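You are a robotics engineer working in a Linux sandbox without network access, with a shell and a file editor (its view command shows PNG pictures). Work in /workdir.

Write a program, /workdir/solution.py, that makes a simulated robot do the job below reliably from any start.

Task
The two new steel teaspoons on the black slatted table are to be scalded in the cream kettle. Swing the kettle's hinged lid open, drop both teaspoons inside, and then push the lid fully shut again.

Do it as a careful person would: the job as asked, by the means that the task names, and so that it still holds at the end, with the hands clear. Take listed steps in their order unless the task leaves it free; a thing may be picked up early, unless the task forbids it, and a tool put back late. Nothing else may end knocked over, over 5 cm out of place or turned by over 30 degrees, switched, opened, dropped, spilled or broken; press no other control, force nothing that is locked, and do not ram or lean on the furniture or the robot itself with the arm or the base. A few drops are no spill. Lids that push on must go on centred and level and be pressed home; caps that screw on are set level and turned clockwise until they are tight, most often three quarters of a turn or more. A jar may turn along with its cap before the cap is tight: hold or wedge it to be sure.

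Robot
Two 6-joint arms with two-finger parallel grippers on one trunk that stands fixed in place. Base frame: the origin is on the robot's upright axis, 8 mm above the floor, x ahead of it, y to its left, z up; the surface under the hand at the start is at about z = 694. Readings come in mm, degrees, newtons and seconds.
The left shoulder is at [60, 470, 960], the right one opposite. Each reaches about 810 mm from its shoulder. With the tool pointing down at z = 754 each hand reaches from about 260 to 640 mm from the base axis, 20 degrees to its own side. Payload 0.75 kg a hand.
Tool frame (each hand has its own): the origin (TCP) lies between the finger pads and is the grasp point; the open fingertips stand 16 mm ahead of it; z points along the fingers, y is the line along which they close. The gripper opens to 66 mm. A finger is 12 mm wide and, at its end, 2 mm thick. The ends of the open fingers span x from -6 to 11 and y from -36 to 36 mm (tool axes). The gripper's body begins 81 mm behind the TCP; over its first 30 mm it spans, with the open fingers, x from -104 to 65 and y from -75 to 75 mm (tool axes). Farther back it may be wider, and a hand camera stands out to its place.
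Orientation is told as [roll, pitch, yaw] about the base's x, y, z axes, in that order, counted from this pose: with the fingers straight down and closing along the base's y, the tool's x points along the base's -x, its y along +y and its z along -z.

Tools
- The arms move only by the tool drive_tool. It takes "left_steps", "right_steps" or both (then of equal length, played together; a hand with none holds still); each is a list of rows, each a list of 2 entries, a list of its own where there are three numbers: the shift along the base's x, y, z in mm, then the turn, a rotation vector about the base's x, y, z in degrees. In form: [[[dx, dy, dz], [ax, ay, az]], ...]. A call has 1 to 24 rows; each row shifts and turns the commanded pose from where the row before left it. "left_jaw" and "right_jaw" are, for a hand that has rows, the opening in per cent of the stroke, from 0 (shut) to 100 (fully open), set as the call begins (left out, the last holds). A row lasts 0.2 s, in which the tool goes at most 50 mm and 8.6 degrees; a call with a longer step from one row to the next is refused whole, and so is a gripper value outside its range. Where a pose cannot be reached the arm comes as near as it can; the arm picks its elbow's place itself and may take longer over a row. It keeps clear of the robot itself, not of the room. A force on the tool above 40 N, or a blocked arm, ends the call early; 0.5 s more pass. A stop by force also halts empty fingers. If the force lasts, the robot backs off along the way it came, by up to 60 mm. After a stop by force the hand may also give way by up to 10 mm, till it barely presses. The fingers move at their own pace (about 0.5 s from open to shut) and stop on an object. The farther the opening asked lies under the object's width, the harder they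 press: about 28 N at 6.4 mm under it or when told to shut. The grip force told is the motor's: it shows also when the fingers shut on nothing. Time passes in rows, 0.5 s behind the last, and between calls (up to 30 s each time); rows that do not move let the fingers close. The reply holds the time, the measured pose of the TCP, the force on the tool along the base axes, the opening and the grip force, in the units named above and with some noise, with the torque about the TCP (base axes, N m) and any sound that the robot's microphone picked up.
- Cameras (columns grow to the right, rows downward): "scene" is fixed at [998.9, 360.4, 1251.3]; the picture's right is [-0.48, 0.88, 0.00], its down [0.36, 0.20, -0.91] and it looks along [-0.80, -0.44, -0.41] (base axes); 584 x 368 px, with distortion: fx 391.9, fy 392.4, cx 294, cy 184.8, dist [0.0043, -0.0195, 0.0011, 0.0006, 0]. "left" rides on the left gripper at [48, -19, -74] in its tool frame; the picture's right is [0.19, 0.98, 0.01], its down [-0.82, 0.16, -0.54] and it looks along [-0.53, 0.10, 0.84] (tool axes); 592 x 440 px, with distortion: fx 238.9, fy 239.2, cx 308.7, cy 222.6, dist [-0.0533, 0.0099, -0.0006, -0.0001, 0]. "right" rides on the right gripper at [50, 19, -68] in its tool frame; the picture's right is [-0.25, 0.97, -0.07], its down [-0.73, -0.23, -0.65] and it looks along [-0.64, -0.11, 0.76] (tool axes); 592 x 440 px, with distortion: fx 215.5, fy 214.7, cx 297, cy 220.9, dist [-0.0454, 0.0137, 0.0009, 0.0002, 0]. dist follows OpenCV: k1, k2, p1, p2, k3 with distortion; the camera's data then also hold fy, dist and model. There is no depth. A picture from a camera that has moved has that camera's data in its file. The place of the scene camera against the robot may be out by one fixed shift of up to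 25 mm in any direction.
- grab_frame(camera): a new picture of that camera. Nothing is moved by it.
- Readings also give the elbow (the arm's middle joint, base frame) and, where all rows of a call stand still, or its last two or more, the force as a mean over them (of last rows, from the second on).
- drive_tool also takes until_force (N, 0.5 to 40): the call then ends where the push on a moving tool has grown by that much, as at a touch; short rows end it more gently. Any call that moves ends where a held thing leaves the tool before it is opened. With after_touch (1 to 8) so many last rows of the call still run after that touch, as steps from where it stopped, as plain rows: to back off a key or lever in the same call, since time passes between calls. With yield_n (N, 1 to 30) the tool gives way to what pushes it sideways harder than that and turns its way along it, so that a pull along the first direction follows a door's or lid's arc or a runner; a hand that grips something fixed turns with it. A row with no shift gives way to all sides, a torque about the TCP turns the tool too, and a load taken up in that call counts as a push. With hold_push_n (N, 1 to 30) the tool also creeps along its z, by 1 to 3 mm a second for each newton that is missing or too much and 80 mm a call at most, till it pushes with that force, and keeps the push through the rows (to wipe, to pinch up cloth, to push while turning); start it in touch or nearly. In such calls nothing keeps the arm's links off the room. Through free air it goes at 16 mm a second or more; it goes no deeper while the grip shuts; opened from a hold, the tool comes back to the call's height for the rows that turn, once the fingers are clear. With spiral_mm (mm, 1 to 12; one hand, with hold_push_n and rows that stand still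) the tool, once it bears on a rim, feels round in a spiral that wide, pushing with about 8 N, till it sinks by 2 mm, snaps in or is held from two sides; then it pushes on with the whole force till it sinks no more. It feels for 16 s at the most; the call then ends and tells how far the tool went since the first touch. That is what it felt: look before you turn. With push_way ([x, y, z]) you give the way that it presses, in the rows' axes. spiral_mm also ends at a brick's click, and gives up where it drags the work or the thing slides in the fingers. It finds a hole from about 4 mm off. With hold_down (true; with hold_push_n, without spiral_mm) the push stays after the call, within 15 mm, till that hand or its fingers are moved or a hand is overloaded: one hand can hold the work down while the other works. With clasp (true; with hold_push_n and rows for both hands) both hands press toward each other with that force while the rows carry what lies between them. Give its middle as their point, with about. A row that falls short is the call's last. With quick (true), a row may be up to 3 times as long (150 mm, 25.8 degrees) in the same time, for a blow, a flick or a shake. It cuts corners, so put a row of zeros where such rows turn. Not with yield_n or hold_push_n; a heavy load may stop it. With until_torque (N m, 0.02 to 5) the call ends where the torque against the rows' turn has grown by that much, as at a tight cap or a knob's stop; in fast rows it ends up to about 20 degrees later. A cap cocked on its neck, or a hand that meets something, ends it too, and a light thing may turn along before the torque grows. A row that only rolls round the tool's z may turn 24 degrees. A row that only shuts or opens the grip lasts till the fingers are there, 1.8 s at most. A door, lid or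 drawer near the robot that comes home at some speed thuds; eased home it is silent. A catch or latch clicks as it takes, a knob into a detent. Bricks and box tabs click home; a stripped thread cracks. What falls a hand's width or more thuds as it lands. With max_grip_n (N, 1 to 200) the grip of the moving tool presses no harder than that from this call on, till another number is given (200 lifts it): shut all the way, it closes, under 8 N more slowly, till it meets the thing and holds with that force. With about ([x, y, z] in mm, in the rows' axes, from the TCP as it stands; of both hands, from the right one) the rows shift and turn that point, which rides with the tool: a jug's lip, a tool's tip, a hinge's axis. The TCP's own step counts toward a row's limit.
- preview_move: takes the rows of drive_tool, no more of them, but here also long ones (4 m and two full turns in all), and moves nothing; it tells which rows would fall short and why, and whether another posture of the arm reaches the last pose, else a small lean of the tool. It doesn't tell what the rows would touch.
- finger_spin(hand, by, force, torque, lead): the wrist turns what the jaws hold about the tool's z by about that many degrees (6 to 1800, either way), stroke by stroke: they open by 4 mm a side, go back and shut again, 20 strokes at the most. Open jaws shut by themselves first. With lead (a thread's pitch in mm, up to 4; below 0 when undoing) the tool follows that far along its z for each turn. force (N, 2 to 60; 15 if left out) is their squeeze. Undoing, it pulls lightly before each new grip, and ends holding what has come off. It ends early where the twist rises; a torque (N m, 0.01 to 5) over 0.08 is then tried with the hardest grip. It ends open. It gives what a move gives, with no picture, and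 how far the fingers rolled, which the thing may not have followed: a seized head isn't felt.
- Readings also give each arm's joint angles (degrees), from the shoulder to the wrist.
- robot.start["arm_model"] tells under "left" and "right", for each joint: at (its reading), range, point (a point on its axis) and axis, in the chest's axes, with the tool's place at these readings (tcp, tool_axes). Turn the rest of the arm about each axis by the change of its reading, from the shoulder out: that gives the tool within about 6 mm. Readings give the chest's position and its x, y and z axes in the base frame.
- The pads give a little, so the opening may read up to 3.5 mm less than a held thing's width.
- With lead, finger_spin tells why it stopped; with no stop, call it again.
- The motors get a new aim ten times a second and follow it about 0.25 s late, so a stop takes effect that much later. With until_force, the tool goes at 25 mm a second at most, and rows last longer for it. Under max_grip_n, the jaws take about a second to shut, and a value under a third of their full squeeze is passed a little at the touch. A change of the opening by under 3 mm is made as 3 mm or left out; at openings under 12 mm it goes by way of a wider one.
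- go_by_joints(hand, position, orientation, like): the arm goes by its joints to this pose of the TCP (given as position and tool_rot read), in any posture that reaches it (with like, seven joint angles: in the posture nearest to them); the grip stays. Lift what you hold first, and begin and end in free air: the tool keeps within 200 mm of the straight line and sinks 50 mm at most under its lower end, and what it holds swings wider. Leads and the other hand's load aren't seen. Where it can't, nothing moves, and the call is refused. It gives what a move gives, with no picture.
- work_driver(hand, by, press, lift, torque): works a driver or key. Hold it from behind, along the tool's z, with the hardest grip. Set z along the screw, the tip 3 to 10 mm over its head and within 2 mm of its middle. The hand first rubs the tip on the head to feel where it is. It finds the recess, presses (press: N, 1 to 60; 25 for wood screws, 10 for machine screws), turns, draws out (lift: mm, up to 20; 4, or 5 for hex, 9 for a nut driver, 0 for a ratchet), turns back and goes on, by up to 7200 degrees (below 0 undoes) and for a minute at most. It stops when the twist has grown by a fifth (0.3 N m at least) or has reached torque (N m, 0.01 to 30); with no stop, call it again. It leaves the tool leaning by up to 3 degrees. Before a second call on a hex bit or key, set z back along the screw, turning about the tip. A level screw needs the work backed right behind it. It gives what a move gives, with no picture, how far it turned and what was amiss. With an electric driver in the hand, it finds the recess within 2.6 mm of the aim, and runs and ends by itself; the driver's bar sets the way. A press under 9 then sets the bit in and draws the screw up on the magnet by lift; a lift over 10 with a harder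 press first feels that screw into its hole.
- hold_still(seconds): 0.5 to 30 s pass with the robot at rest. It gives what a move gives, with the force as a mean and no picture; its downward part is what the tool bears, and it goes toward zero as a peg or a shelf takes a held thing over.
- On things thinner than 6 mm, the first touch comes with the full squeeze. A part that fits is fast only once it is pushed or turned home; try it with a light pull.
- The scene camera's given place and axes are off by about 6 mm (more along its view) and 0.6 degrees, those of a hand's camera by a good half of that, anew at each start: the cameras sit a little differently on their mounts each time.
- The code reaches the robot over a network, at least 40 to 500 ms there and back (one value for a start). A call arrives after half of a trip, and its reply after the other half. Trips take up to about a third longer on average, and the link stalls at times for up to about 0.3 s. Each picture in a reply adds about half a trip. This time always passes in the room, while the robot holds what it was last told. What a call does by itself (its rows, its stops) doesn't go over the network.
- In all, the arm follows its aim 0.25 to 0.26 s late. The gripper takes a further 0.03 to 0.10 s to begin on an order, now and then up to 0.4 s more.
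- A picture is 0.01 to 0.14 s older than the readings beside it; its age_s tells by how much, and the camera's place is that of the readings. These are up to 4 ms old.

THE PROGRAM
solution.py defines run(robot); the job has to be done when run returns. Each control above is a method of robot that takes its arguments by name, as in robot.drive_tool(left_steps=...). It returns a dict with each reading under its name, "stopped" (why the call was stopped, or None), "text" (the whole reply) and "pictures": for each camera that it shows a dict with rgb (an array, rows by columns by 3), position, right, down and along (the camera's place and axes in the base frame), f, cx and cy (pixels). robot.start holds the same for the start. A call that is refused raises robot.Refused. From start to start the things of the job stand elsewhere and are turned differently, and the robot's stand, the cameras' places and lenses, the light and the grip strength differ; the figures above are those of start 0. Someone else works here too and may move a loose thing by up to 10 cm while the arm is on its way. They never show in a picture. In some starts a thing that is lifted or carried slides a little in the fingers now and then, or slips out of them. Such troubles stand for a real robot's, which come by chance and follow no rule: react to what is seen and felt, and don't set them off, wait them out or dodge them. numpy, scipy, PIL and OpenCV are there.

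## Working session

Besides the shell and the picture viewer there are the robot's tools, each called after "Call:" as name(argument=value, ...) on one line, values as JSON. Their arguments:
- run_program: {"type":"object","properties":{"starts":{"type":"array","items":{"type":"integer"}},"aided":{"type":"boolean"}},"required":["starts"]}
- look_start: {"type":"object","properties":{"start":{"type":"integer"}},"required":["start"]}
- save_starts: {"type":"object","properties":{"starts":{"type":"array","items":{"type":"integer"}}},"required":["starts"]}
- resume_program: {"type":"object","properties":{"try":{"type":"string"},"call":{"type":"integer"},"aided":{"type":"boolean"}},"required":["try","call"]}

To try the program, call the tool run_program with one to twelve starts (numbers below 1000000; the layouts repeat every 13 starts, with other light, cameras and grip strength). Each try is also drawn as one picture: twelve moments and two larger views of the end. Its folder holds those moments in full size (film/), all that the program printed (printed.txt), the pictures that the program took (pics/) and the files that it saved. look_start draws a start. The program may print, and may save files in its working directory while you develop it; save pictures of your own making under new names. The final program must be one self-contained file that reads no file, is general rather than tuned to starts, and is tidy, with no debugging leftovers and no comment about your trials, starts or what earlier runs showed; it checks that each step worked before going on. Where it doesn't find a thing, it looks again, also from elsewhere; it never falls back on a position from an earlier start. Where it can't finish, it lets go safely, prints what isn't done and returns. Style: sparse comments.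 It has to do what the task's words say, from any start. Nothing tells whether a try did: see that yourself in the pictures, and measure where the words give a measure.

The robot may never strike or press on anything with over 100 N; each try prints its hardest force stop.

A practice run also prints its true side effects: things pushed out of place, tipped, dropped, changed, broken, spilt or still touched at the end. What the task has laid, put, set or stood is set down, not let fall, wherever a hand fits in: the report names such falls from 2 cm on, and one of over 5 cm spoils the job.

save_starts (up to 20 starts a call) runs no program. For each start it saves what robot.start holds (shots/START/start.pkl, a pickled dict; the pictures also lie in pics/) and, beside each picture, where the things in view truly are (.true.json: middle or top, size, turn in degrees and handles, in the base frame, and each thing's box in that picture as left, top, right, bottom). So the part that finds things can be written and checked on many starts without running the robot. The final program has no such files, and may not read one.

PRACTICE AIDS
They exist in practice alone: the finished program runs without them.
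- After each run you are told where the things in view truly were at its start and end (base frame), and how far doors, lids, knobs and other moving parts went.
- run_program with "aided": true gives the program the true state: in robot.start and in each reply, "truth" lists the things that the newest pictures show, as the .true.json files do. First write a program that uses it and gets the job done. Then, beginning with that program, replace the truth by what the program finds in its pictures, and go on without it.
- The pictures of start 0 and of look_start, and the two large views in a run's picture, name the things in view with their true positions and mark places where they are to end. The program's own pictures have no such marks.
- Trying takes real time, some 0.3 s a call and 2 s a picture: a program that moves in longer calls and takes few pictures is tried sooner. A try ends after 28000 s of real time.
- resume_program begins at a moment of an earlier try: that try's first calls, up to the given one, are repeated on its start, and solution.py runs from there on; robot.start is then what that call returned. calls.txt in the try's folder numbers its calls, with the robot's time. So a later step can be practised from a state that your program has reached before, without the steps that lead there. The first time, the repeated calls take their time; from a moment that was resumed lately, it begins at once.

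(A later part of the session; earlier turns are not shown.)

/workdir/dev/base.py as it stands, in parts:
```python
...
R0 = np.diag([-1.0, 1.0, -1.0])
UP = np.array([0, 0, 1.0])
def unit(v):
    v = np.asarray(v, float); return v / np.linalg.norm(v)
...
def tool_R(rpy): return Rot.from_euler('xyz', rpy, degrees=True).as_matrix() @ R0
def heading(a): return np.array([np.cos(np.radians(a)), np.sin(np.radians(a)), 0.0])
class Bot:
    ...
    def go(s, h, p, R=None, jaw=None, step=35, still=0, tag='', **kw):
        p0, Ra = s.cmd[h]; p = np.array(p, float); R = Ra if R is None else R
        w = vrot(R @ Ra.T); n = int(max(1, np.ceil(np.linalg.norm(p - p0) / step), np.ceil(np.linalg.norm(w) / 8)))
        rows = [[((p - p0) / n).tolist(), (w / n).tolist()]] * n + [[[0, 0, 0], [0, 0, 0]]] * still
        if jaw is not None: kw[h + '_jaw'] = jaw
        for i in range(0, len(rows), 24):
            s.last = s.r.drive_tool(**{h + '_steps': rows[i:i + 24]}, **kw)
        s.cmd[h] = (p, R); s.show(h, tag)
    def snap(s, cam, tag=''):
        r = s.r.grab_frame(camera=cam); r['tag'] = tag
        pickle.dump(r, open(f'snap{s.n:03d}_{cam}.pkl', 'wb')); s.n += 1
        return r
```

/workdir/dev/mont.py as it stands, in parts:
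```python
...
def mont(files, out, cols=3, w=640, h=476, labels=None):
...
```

View /workdir/dev/m1.png

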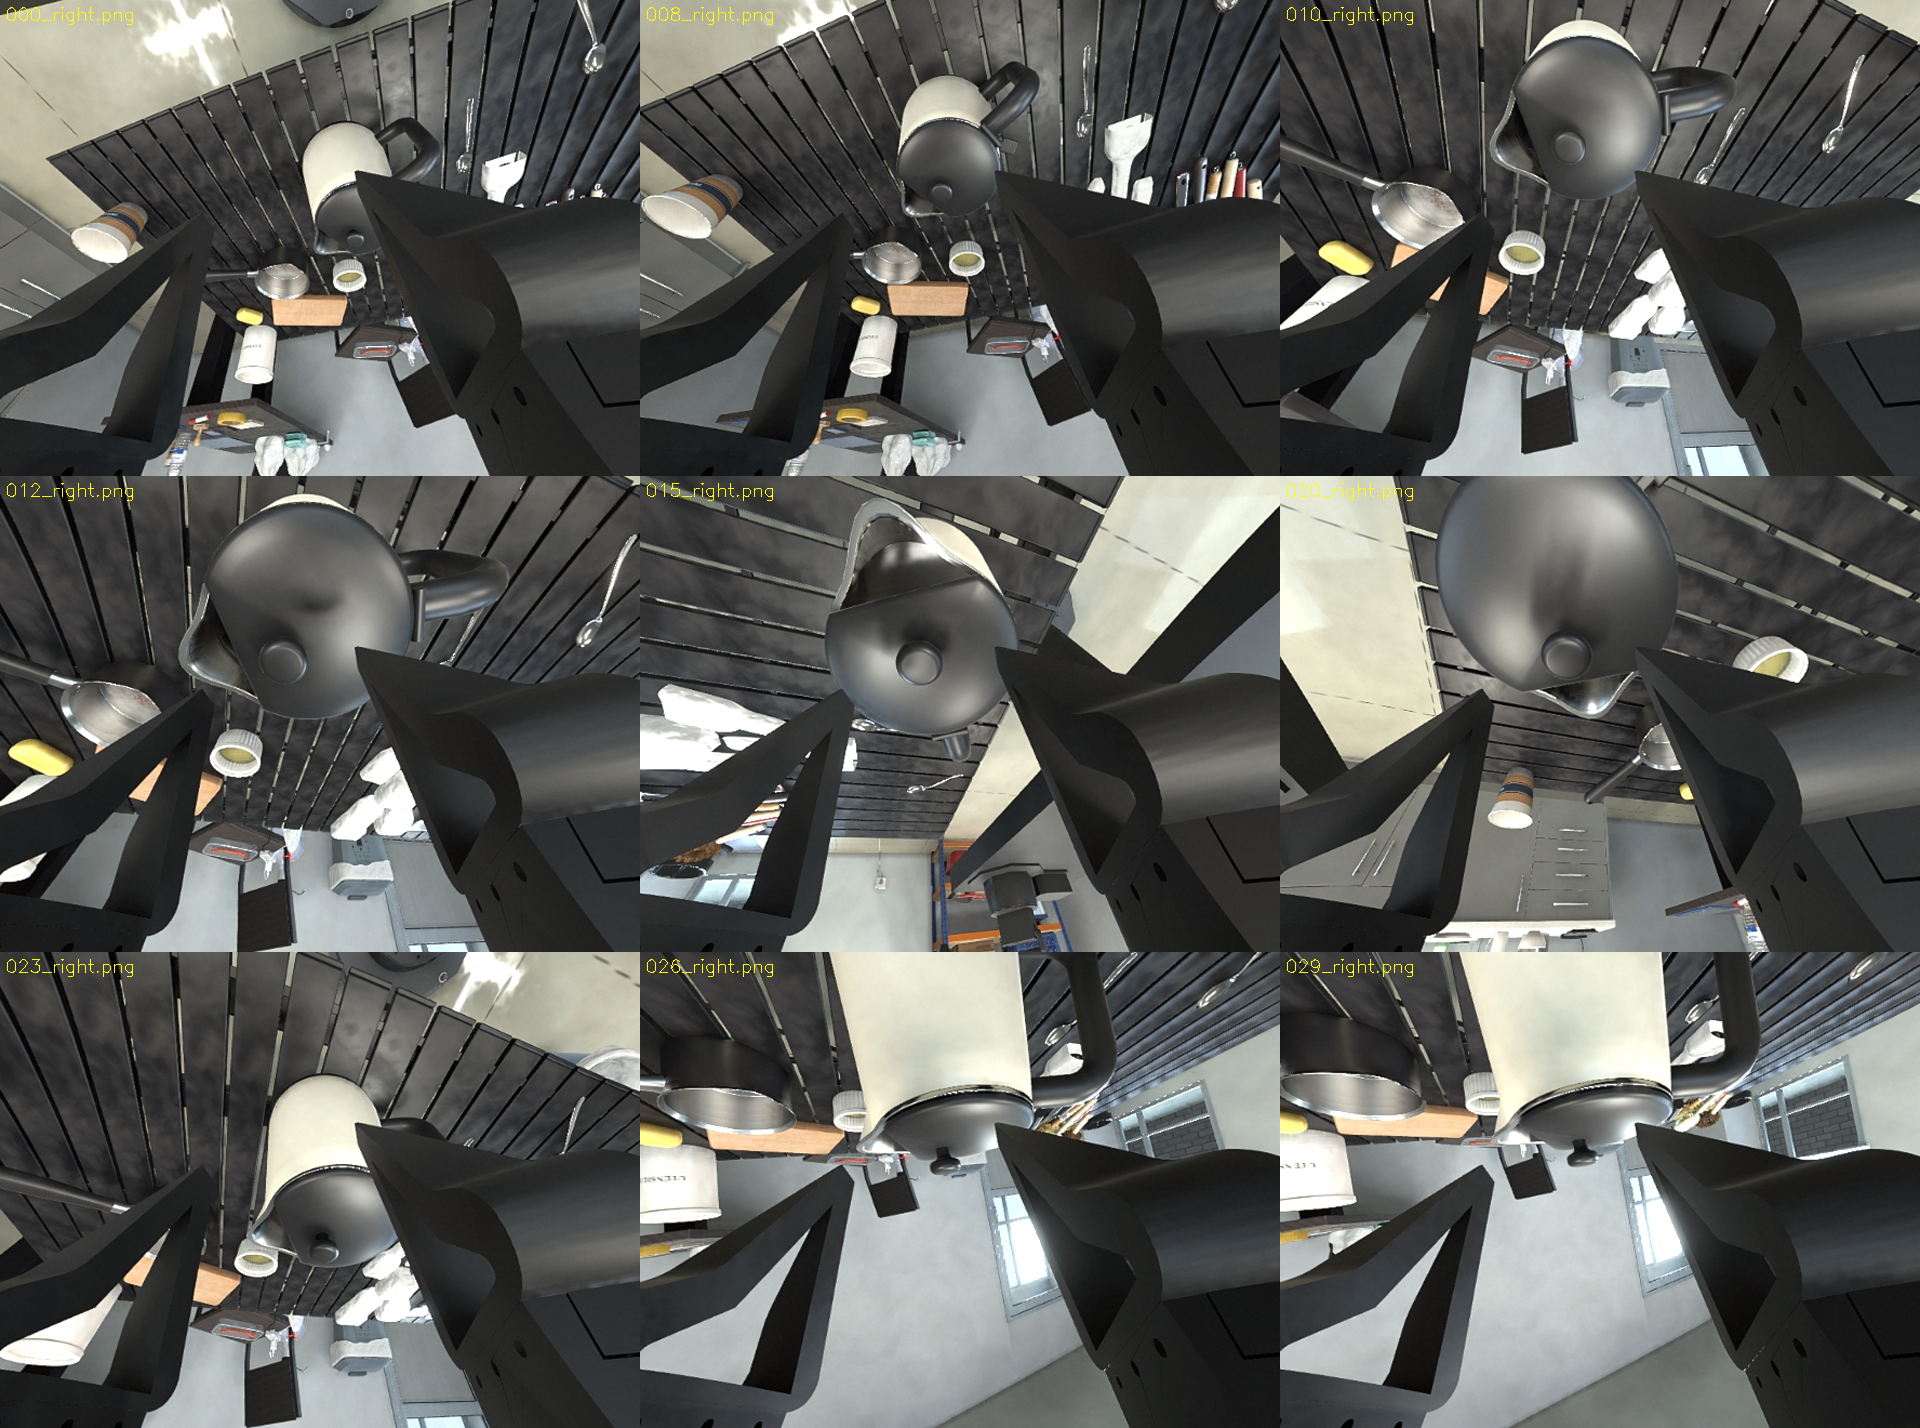

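View /workdir/dev/m2.png

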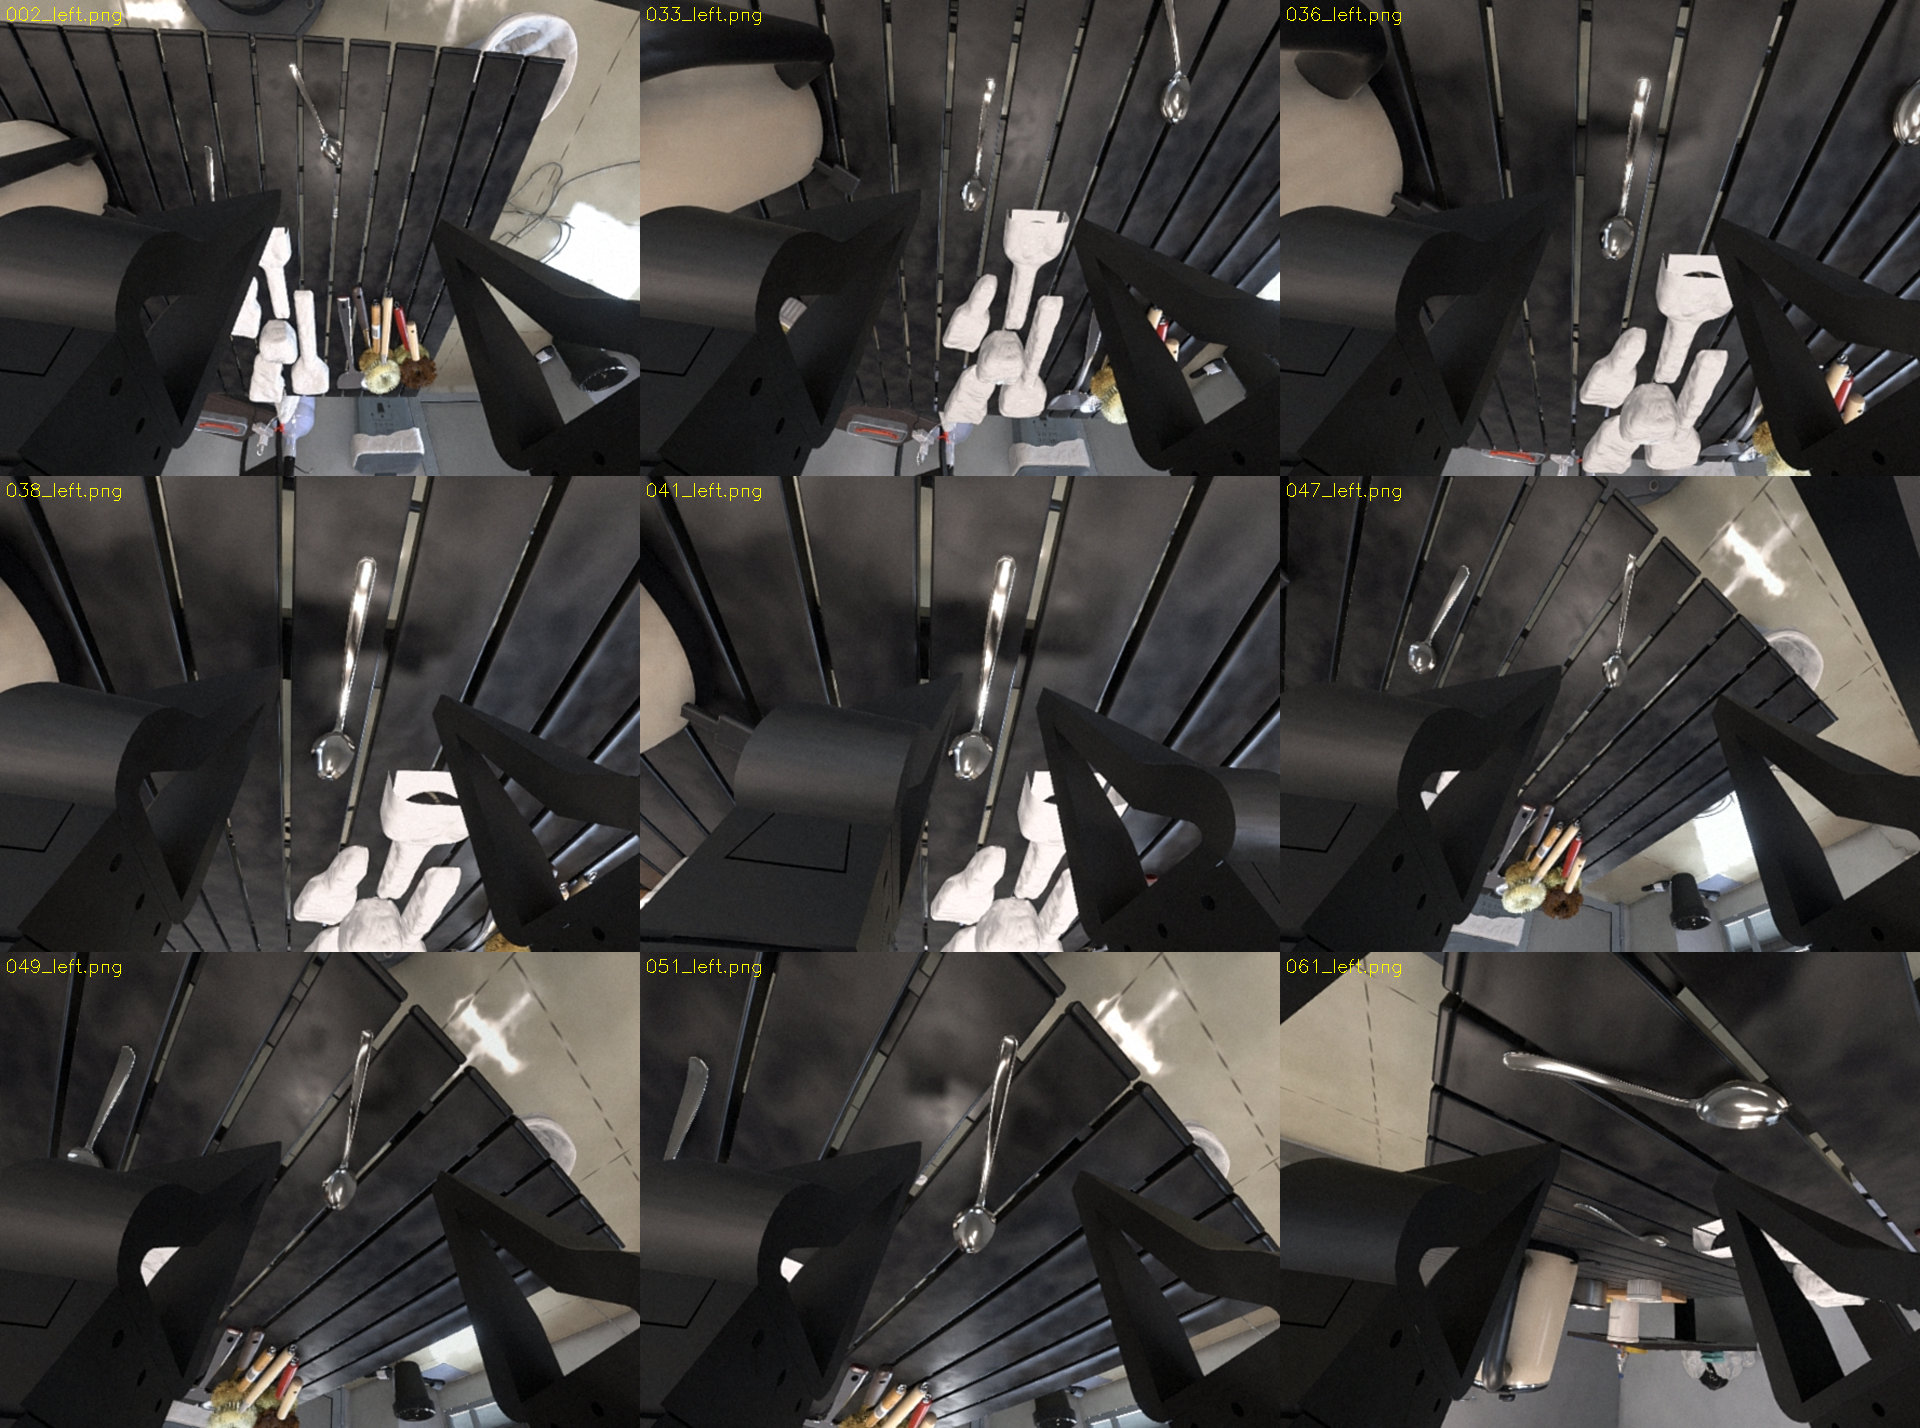

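```bash
cd /workdir; cat > dev/vis0.py <<'E'
import sys; sys.path.insert(0,'/workdir/dev')
from base import *
import json, glob
class Cam:
    def __init__(s, pic):
        s.rgb = pic['rgb']; s.p = np.array(pic['position'], float)
        s.R = Rot.from_matrix(np.column_stack([pic['right'], pic['down'], pic['along']])).as_matrix()
        s.K = np.array([[pic['f'], 0, pic['cx']], [0, pic.get('fy', pic['f']), pic['cy']], [0, 0, 1]]); s.d = np.array(pic['dist'], float)
    def project(s, P):
        q = (np.asarray(P, float) - s.p) @ s.R
        z = np.maximum(q[..., 2], 1e-3); x = q[..., 0] / z; y = q[..., 1] / z
        r2 = np.minimum(x * x + y * y, 5); k1, k2, p1, p2, k3 = s.d
        g = 1 + r2 * (k1 + r2 * (k2 + r2 * k3))
        return np.stack([s.K[0, 0] * (x * g + 2 * p1 * x * y + p2 * (r2 + 2 * x * x)) + s.K[0, 2], s.K[1, 1] * (y * g + p1 * (r2 + 2 * y * y) + 2 * p2 * x * y) + s.K[1, 2]], -1)
    def rect(s, z, xr, yr, res=1.0):
        X, Y = np.meshgrid(np.arange(*xr, res), np.arange(*yr, res), indexing='ij')
        uv = s.project(np.stack([X, Y, X * 0 + z], -1)).astype(np.float32)
        return cv2.remap(s.rgb, uv, None, cv2.INTER_LINEAR)
def start(s):
    d = pickle.load(open(f'/workdir/shots/{s}/start.pkl', 'rb')); T = {}
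    for c in ['scene', 'left', 'right']:
        for t in json.load(open(f'/workdir/shots/{s}/pics/000_{c}.true.json'))['things']: T[(t['name'], tuple(t['centre']))] = t
    d['truth'] = list(T.values()); return d
def named(T, n): return [t for t in T if t['name'] == n]
E
cat > dev/t1.py <<'E'
from vis0 import *
rows=[]
for s in [0,4,7,10]:
    d=start(s); z=named(d['truth'],'kettle')[0]['foot_top_z'][0]; row=[]
    for c in ['scene','left','right']:
        im=Cam(d['pictures'][c]).rect(z,(150,750),(-400,500))
        im=(255*(im/255.)**0.6).astype(np.uint8)
        for t in named(d['truth'],'teaspoon'):
            for k in (-70,70):
                p=np.array(t['centre'])+k*heading(t['yaw']); cv2.circle(im,(int(p[1]+400),int(p[0]-150)),3,(255,0,0),-1)
        cv2.line(im,(400,0),(400,600),(0,255,0),1)
        row.append(im)
    rows.append(np.hstack(row))
cv2.imwrite('m1.png',cv2.resize(np.vstack(rows)[:,:,::-1],None,fx=.65,fy=.65,interpolation=cv2.INTER_AREA))
for s in range(20):
    d=start(s); o=[]
    for h in ['left','right']:
        c=Cam(d['pictures'][h]); R=tool_R(d[h+'_tool_rot']); o+=[((c.p-d[h+'_position'])@R).round(0),(R.T@c.R[:,2]).round(2),c.K[0,0],c.d[:2]]
    print(s,*o)
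E
cd dev; python3 t1.py
```

```text
0 [ 49. -18. -74.] [-0.53  0.1   0.84] 238.9 [-0.0533  0.0099] [ 51.  19. -68.] [-0.64 -0.11  0.76] 215.5 [-0.0454  0.0137]
1 [ 58. -14. -73.] [-0.63  0.17  0.76] 205.7 [ 0.0154 -0.004 ] [ 53.  10. -73.] [-0.56 -0.2   0.81] 229.3 [ 0.0153 -0.0023]
2 [ 51.  -9. -69.] [-0.6   0.2   0.78] 213.4 [-0.0415  0.0345] [ 52.  13. -70.] [-0.52 -0.12  0.85] 243.6 [-0.0407  0.0011]
3 [ 50. -16. -69.] [-0.56  0.21  0.8 ] 236.6 [-0.0171  0.0069] [ 50.  14. -69.] [-0.54 -0.19  0.82] 240.7 [-0.027  -0.0022]
4 [ 51. -12. -67.] [-0.64  0.11  0.76] 198.2 [-0.0302  0.0209] [ 55.   8. -73.] [-0.64 -0.16  0.75] 250.6 [ 0.0024 -0.0152]
5 [ 57.  -9. -73.] [-0.57  0.12  0.81] 227.0 [0.008  0.0108] [ 46.  17. -69.] [-0.6  -0.19  0.78] 198.9 [-0.0376  0.0147]
6 [ 54. -16. -72.] [-0.53  0.08  0.84] 211.5 [ 0.0201 -0.0104] [ 51.  14. -70.] [-0.56 -0.2   0.8 ] 211.9 [0.0018 0.006 ]
7 [ 56. -14. -73.] [-0.6   0.22  0.77] 205.4 [-0.0521  0.0183] [ 49.  16. -72.] [-0.54 -0.19  0.82] 220.0 [-0.0082  0.0007]
8 [ 51. -10. -70.] [-0.61  0.21  0.77] 292.5 [-0.0299 -0.0171] [ 47.  13. -67.] [-0.58 -0.1   0.81] 222.7 [-0.0526  0.0097]
9 [ 53. -12. -68.] [-0.63  0.13  0.77] 251.2 [-0.0123 -0.0063] [ 46.   8. -69.] [-0.6  -0.17  0.78] 210.8 [-0.0057  0.0031]
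10 [ 46. -17. -71.] [-0.58  0.14  0.8 ] 197.7 [0.0218 0.0053] [ 53.  16. -70.] [-0.51 -0.16  0.84] 296.6 [-0.0116 -0.0223]
11 [ 54. -16. -68.] [-0.56  0.19  0.81] 220.1 [-0.0225  0.006 ] [ 53.  20. -71.] [-0.63 -0.14  0.76] 234.0 [-0.032   0.0095]
12 [ 51.  -7. -68.] [-0.56  0.16  0.81] 183.9 [0.007  0.0053] [ 51.  13. -73.] [-0.53 -0.11  0.84] 253.2 [ 0.0168 -0.0215]
13 [ 52.  -7. -71.] [-0.6   0.13  0.79] 228.5 [ 0.0125 -0.0126] [ 51.  15. -72.] [-0.56 -0.1   0.82] 265.7 [-0.0502  0.0049]
14 [ 51.  -8. -71.] [-0.51  0.16  0.84] 221.4 [0.0154 0.0128] [ 51.  18. -69.] [-0.53 -0.2   0.83] 199.7 [0.0127 0.0043]
15 [ 47. -11. -71.] [-0.54  0.08  0.84] 226.3 [-0.0155  0.0232] [ 51.   8. -71.] [-0.6  -0.15  0.79] 233.1 [ 0.0015 -0.0002]
16 [ 44. -16. -69.] [-0.58  0.12  0.81] 193.3 [0.0148 0.0068] [ 51.   7. -71.] [-0.62 -0.21  0.76] 234.9 [-0.0121  0.0013]
17 [ 50. -12. -73.] [-0.56  0.19  0.8 ] 210.0 [-0.0365  0.006 ] [ 54.  12. -70.] [-0.55 -0.16  0.82] 252.6 [ 0.0135 -0.0177]
18 [ 52. -16. -70.] [-0.63  0.2   0.75] 230.6 [-0.0459  0.0082] [ 56.  16. -73.] [-0.56 -0.15  0.82] 205.8 [0.0246 0.003 ]
19 [ 49. -10. -70.] [-0.59  0.15  0.79] 199.8 [0.0193 0.0103] [ 49.   7. -70.] [-0.61 -0.16  0.78] 231.8 [ 0.0047 -0.0129]
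```

View /workdir/dev/m1.png

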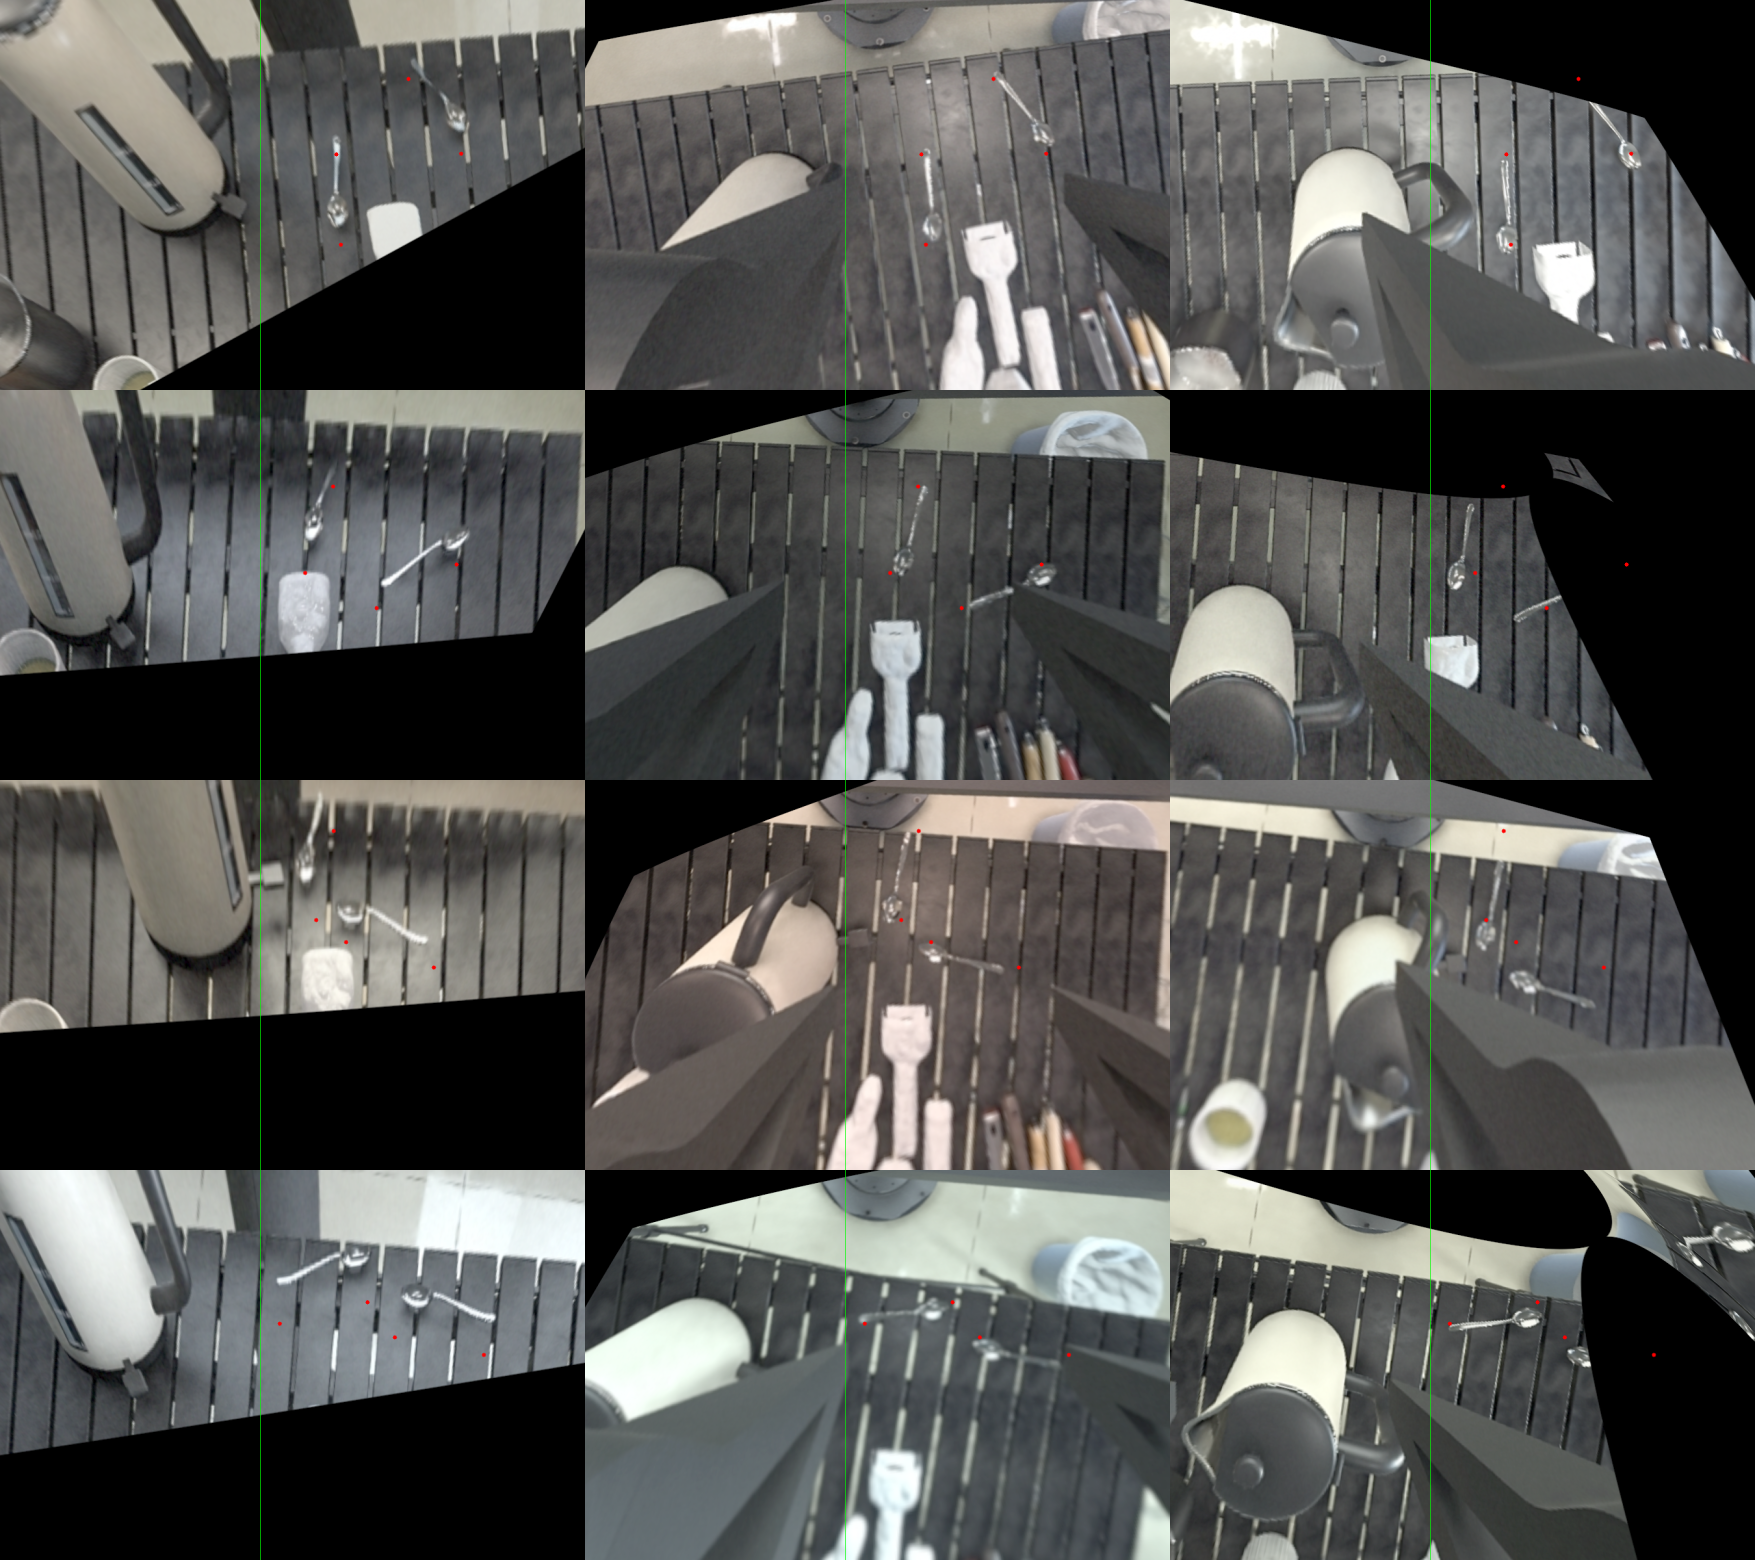

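```bash
cd /workdir/dev; cat > slat0.py <<'E'
from vis0 import *
from scipy.optimize import least_squares
PITCH=57.0
def rays(c, uv):
    q=cv2.undistortPointsIter(np.asarray(uv,np.float64).reshape(-1,1,2),c.K,c.d,None,None,(3,30,1e-6)).reshape(-1,2)
    q=np.column_stack([q,np.ones(len(q))])@c.R.T
    return q/np.linalg.norm(q,axis=1,keepdims=True)
def segs(c):
    g=c.rgb.astype(np.float32).mean(2)
    L=np.log(g+12); L=np.clip((L-np.log(12))*95,0,255).astype(np.uint8)
    s=cv2.createLineSegmentDetector(cv2.LSD_REFINE_STD,0.8,0.6,1.5).detect(L)[0].reshape(-1,4)
    return s[np.hypot(s[:,0]-s[:,2],s[:,1]-s[:,3])>9]
def fit(c,z):
    s=segs(c); a=rays(c,s[:,:2]); b=rays(c,s[:,2:]); ln=np.hypot(s[:,0]-s[:,2],s[:,1]-s[:,3])
    h0=c.p[2]-z
    m=a+b; m/=np.linalg.norm(m,axis=1,keepdims=True)
    ok=(a[:,2]<-0.12)&(b[:,2]<-0.12)
    s,a,b,ln,m=s[ok],a[ok],b[ok],ln[ok],m[ok]
    Y,P=np.meshgrid(np.radians(np.arange(-25,25,.5)),np.radians(np.arange(-10,10,.5)))
    D=np.stack([np.cos(Y)*np.cos(P),np.sin(Y)*np.cos(P),np.sin(P)],-1).reshape(-1,3)
    def err(D):
        n=np.cross(m[None],D[:,None]); n/=np.linalg.norm(n,axis=2,keepdims=True)
        return (n*a[None]).sum(2)/np.linalg.norm(a-b,axis=1)*ln
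    e=err(D); sc=(np.minimum(ln,80)*np.exp(-(e/(0.3+ln*.006))**2)).sum(1); d=D[sc.argmax()]
    r=least_squares(lambda v:err(unit([1,*v])[None])[0],d[1:]/d[0],loss='cauchy',f_scale=.2); d=unit([1,*r.x])
    ok=np.abs(r.fun)<0.6+.004*ln
    s,a,b,ln,m=s[ok],a[ok],b[ok],ln[ok],m[ok]
    ey=unit(np.cross(UP,d)); ez=np.cross(d,ey)
    phi=np.arctan2(m@ey,-m@ez)
    w=ln*(np.abs(phi)<1.1)
    best=None
    F=np.radians(np.arange(-10,10,.25)); H=h0+np.arange(-35,35,.5)*(1+h0/1000)
    S=(w*np.exp(2j*np.pi*H[None,:,None]*np.tan(phi[None,None]-F[:,None,None])/PITCH)).sum(2)/w.sum()
    i,j=np.unravel_index(np.abs(S).argmax(),S.shape)
    y0=np.angle(S[i,j])/2/np.pi*PITCH
    y=H[j]*np.tan(phi-F[i])-y0
    return dict(s=s,d=d,roll=np.degrees(F[i]),h=H[j],h0=h0,score=abs(S[i,j]),t=np.tan(phi-F[i]),res=(y+PITCH/2)%PITCH-PITCH/2,ln=ln)
if __name__=='__main__':
    from mont import mont
    ims=[]
    for f in sorted(glob.glob('../runs/002_start0/snap*.pkl')):
        r=pickle.load(open(f,'rb')); c=Cam(list(r['pictures'].values())[0])
        o=fit(c,694); d=o['d']
        print(f[-17:],'yaw %.1f pitch %.1f roll %.1f h %.1f h0 %.1f score %.2f n %d'%(np.degrees(np.arctan2(d[1],d[0])),np.degrees(d[2]),o['roll'],o['h'],o['h0'],o['score'],len(o['s'])))
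        im=(255*(c.rgb/255.)**.6).astype(np.uint8)[:,:,::-1].copy()
        for q in o['s']: cv2.line(im,(int(q[0]*16),int(q[1]*16)),(int(q[2]*16),int(q[3]*16)),(0,0,255),1,cv2.LINE_AA,4)
        im[300:]=0
        for k in range(-10,11,2): cv2.line(im,(0,370+k*6),(592,370+k*6),(60,60,60),1)
        for t,e,l in zip(o['t'],o['res'],o['ln']): cv2.circle(im,(int(296+t*120),int(370+e*6)),1+int(l/40),(0,255,0),-1)
        if 'left' in f: ims.append(im)
    mont([ims[i] for i in (0,1,2,3,6,7)],'m1.png')
    for s in range(20):
        d0=start(s); z=named(d0['truth'],'kettle')[0]['foot_top_z'][0]; L=''
        for k in ['scene','left','right']:
            o=fit(Cam(d0['pictures'][k]),z); d=o['d']
            L+='| yaw %5.1f pitch %4.1f roll %4.1f h %5.1f h0 %5.1f sc %.2f '%(np.degrees(np.arctan2(d[1],d[0])),np.degrees(d[2]),o['roll'],o['h'],o['h0'],o['score'])
        print(s,L)
E
python3 slat0.py
```

```text
/snap000_left.pkl yaw 7.7 pitch -1.2 roll -0.5 h 382.7 h0 379.3 score 0.84 n 181
snap001_right.pkl yaw 2.6 pitch -0.9 roll 1.0 h 447.1 h0 448.5 score 0.79 n 228
snap002_right.pkl yaw 2.4 pitch -0.8 roll 0.8 h 388.3 h0 389.0 score 0.86 n 178
snap003_right.pkl yaw 2.2 pitch -0.7 roll 0.8 h 328.4 h0 329.1 score 0.87 n 143
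snap004_scene.pkl yaw 5.2 pitch -0.0 roll -0.5 h 535.5 h0 557.3 score 0.75 n 175
snap005_right.pkl yaw 2.3 pitch -0.1 roll 0.8 h 335.3 h0 332.0 score 0.83 n 160
snap006_scene.pkl yaw 5.3 pitch 0.1 roll -0.5 h 534.7 h0 557.3 score 0.77 n 179
snap007_right.pkl yaw 2.3 pitch -0.6 roll 1.5 h 320.6 h0 323.2 score 0.84 n 117
snap008_scene.pkl yaw 5.3 pitch 0.0 roll -0.5 h 535.5 h0 557.3 score 0.79 n 169
snap009_right.pkl yaw 2.0 pitch -0.8 roll 0.8 h 331.8 h0 332.5 score 0.88 n 169
snap010_right.pkl yaw 2.4 pitch -1.4 roll 2.8 h 261.5 h0 261.5 score 0.79 n 105
snap011_scene.pkl yaw 5.3 pitch -0.0 roll -0.5 h 535.5 h0 557.3 score 0.79 n 161
snap012_right.pkl yaw 2.9 pitch -1.5 roll 2.5 h 249.2 h0 251.7 score 0.77 n 95
snap013_scene.pkl yaw 5.2 pitch -0.0 roll -0.5 h 535.5 h0 557.3 score 0.79 n 167
/snap014_left.pkl yaw 7.7 pitch -0.9 roll -0.2 h 283.5 h0 282.2 score 0.80 n 175
/snap015_left.pkl yaw 7.9 pitch -1.0 roll 0.0 h 189.4 h0 187.6 score 0.79 n 177
/snap016_left.pkl yaw 7.9 pitch -1.0 roll 0.0 h 139.2 h0 137.5 score 0.81 n 163
snap017_scene.pkl yaw 5.3 pitch 0.0 roll -0.5 h 533.9 h0 557.3 score 0.74 n 196
/snap018_left.pkl yaw 7.9 pitch -1.0 roll -0.2 h 138.3 h0 136.0 score 0.82 n 137
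/snap019_left.pkl yaw 7.9 pitch -1.0 roll 0.2 h 137.7 h0 136.0 score 0.84 n 165
/snap020_left.pkl yaw 7.9 pitch -0.8 roll -0.2 h 284.1 h0 280.9 score 0.84 n 178
/snap021_left.pkl yaw 8.0 pitch -0.8 roll -0.5 h 192.2 h0 189.8 score 0.78 n 161
/snap022_left.pkl yaw 8.0 pitch -0.8 roll 0.0 h 141.8 h0 139.5 score 0.80 n 156
snap023_scene.pkl yaw 5.2 pitch -0.0 roll -0.5 h 534.7 h0 557.3 score 0.76 n 177
/snap024_left.pkl yaw 8.0 pitch -0.7 roll -0.2 h 141.6 h0 138.8 score 0.82 n 133
/snap025_left.pkl yaw 8.0 pitch -0.9 roll -0.5 h 141.1 h0 138.8 score 0.87 n 122
/snap026_left.pkl yaw 7.5 pitch -1.5 roll 0.0 h 106.3 h0 106.9 score 0.87 n 123
0 | yaw   5.2 pitch -0.0 roll -0.5 h 534.7 h0 557.3 sc 0.78 | yaw   7.6 pitch -1.1 roll -0.2 h 453.6 h0 451.4 sc 0.82 | yaw   2.4 pitch -0.9 roll  0.5 h 441.6 h0 445.2 sc 0.71 
1 | yaw   4.9 pitch -0.2 roll  0.0 h 527.4 h0 555.4 sc 0.81 | yaw   3.5 pitch -0.2 roll  1.0 h 451.5 h0 454.4 sc 0.79 | yaw   2.1 pitch -2.5 roll  1.0 h 451.4 h0 455.0 sc 0.75 
2 | yaw  -5.6 pitch  0.0 roll  0.0 h 513.9 h0 542.4 sc 0.83 | yaw  -5.4 pitch -0.8 roll  2.0 h 536.5 h0 519.0 sc 0.77 | yaw  -4.1 pitch -2.9 roll  1.0 h 518.2 h0 523.5 sc 0.77 
3 | yaw   6.8 pitch  0.9 roll -0.5 h 569.2 h0 584.2 sc 0.79 | yaw   8.5 pitch -0.7 roll  1.2 h 448.4 h0 451.3 sc 0.77 | yaw   6.3 pitch  1.4 roll  2.8 h 451.0 h0 439.5 sc 0.79 
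4 | yaw  -2.8 pitch -0.1 roll  0.2 h 494.9 h0 516.1 sc 0.80 | yaw  -2.4 pitch -0.3 roll  1.5 h 448.4 h0 447.7 sc 0.83 | yaw  -3.1 pitch  3.3 roll -4.2 h 457.1 h0 454.9 sc 0.85 
5 | yaw   4.3 pitch -0.1 roll  0.2 h 510.1 h0 532.3 sc 0.76 | yaw   5.7 pitch  1.0 roll  2.2 h 455.5 h0 454.8 sc 0.84 | yaw   3.7 pitch  2.4 roll  1.5 h 447.7 h0 438.4 sc 0.80 
6 | yaw  -3.9 pitch  0.5 roll -0.2 h 484.0 h0 500.5 sc 0.78 | yaw  -8.2 pitch -0.4 roll  2.0 h 468.9 h0 475.5 sc 0.67 | yaw  -5.4 pitch -3.1 roll  1.5 h 482.7 h0 490.9 sc 0.69 
7 | yaw  -1.7 pitch -0.1 roll -0.5 h 372.3 h0 390.4 sc 0.86 | yaw  -4.3 pitch  0.7 roll -1.5 h 457.0 h0 454.8 sc 0.84 | yaw  -7.0 pitch  3.4 roll  0.2 h 511.6 h0 500.3 sc 0.70 
8 | yaw   6.6 pitch  0.2 roll  0.0 h 657.9 h0 673.0 sc 0.73 | yaw   5.1 pitch  2.7 roll  0.0 h 451.4 h0 452.1 sc 0.83 | yaw   6.4 pitch -1.6 roll -2.5 h 436.9 h0 442.7 sc 0.77 
9 | yaw  -5.0 pitch  0.2 roll  0.2 h 370.9 h0 386.1 sc 0.84 | yaw  -3.8 pitch -0.7 roll -2.0 h 442.6 h0 449.1 sc 0.70 | yaw  -8.5 pitch  1.0 roll  1.2 h 451.8 h0 451.8 sc 0.72 
10 | yaw  -4.5 pitch -1.0 roll -0.2 h 535.9 h0 560.1 sc 0.81 | yaw  -8.9 pitch -0.5 roll -0.2 h 452.8 h0 452.1 sc 0.73 | yaw  -8.2 pitch -0.9 roll  0.5 h 456.1 h0 452.5 sc 0.83 
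11 | yaw  -0.5 pitch -0.1 roll  2.2 h 427.3 h0 479.1 sc 0.76 | yaw  -0.7 pitch -1.6 roll -7.3 h 500.3 h0 470.9 sc 0.78 | yaw  -1.8 pitch  0.3 roll -1.2 h 484.5 h0 477.8 sc 0.67 
12 | yaw  -3.7 pitch  0.6 roll  0.2 h 520.2 h0 539.4 sc 0.81 | yaw  -5.1 pitch -0.9 roll  1.2 h 446.6 h0 451.0 sc 0.81 | yaw  -4.5 pitch  1.1 roll  1.2 h 460.8 h0 456.4 sc 0.79 
13 | yaw   5.5 pitch -0.0 roll  0.0 h 534.0 h0 561.3 sc 0.81 | yaw   7.4 pitch -0.9 roll  0.0 h 442.5 h0 448.3 sc 0.82 | yaw   2.3 pitch  0.5 roll -0.2 h 426.9 h0 437.7 sc 0.69 
14 | yaw   4.7 pitch  0.3 roll  0.2 h 539.2 h0 558.7 sc 0.77 | yaw   4.1 pitch  0.2 roll  1.5 h 469.2 h0 473.6 sc 0.77 | yaw   2.0 pitch -2.8 roll  1.5 h 452.5 h0 451.0 sc 0.69 
15 | yaw  -5.4 pitch  0.3 roll -0.2 h 399.4 h0 412.8 sc 0.83 | yaw  -5.3 pitch  2.6 roll  1.5 h 453.4 h0 451.9 sc 0.74 | yaw  -3.9 pitch -2.8 roll  0.8 h 492.2 h0 500.5 sc 0.78 
16 | yaw -82.6 pitch  0.2 roll  9.8 h 427.6 h0 433.3 sc 0.76 | yaw   8.3 pitch -1.4 roll  1.2 h 444.1 h0 450.6 sc 0.80 | yaw   6.3 pitch  1.1 roll  3.2 h 455.3 h0 441.6 sc 0.73 
17 | yaw  -2.8 pitch  0.4 roll  0.2 h 491.0 h0 506.8 sc 0.78 | yaw  -2.7 pitch -0.2 roll  1.5 h 457.6 h0 454.7 sc 0.75 | yaw  -3.4 pitch  3.2 roll -4.2 h 462.2 h0 452.8 sc 0.83 
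18 | yaw   2.8 pitch -0.1 roll  0.8 h 492.3 h0 526.7 sc 0.76 | yaw   5.5 pitch  0.7 roll  2.2 h 454.4 h0 451.5 sc 0.79 | yaw   4.0 pitch -1.7 roll  3.2 h 450.1 h0 453.0 sc 0.72 
19 | yaw  -4.5 pitch  0.6 roll  0.0 h 618.7 h0 640.0 sc 0.83 | yaw  -7.9 pitch -0.2 roll  1.8 h 448.5 h0 449.9 sc 0.76 | yaw  -5.9 pitch -3.3 roll  2.2 h 449.0 h0 452.6 sc 0.80 
```

View /workdir/dev/m1.png

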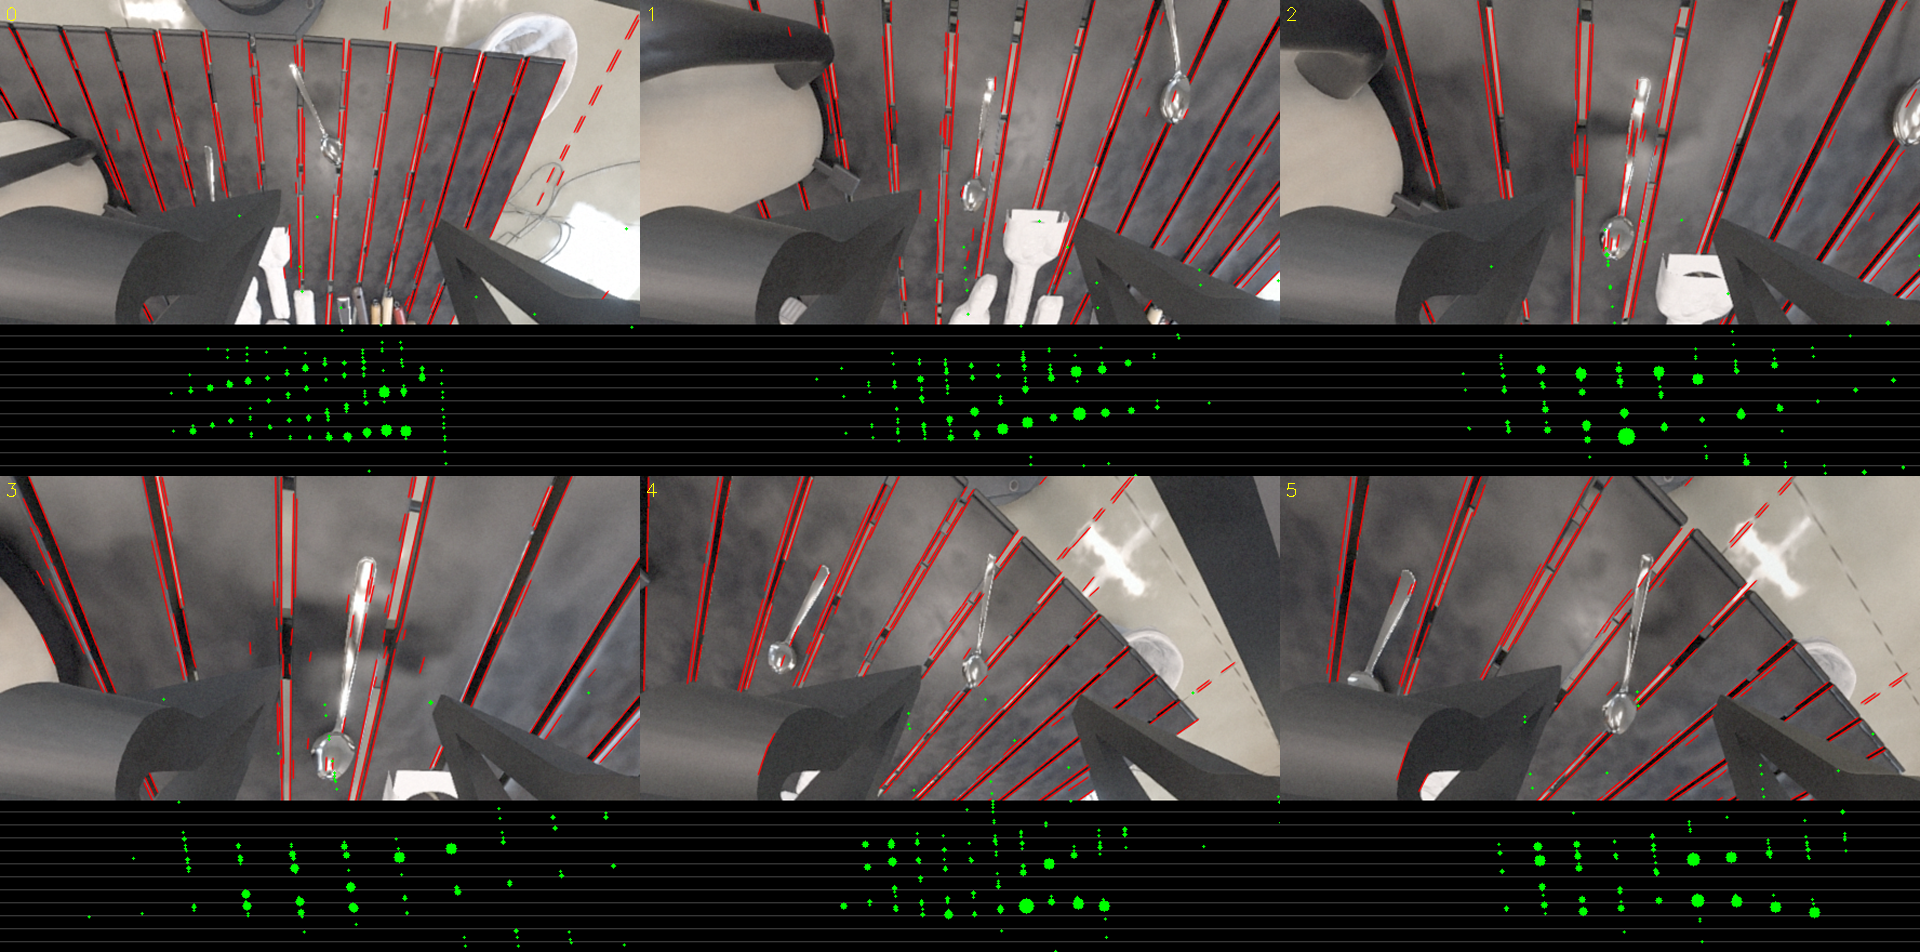

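```bash
cd /workdir; cat dev/base.py > solution.py; cat >> solution.py <<'E'
def run(robot):
    b = Bot(robot); h='right'
    p=np.array([380,-320,800.])
    b.go(h, [330,-320,1000], R0)
    b.go(h, p, R0, jaw=50)
    b.go(h, p, tag='zero'); b.go(h, p, tag='zero')
    for ax in (2,0,1):
        for st in [3]*6+[-3]*9+[3]*3:
            p=p+st*np.eye(3)[ax]; b.go(h,p,tag='ax%d %+d'%(ax,st))
    p[2]=735; b.go(h,p); b.snap(h)
    for i in range(22):
        p=p+[0,0,-2.5]; b.go(h,p,tag='down %.1f'%p[2],still=2)
        if i%3==0: b.snap(h)
    print(b.last['text'])
    for i in range(14):
        p=p+[0,0,3]; b.go(h,p,tag='up %.1f'%p[2],still=2)
    p=p+[0,0,30]; b.go(h,p)
    p=p+[0,0,-15]; b.go(h,p)
    p=p+[0,0,-55]; b.go(h,p,step=3,until_force=8);print(b.last['text'])
    b.go(h,p,tag='zero')
    p=p+[0,0,100]; b.go(h,p)
    for j in (100,70,40,20,0):
        b.go(h,p,jaw=j); b.snap(h)
E
```

```text
(no output)
```

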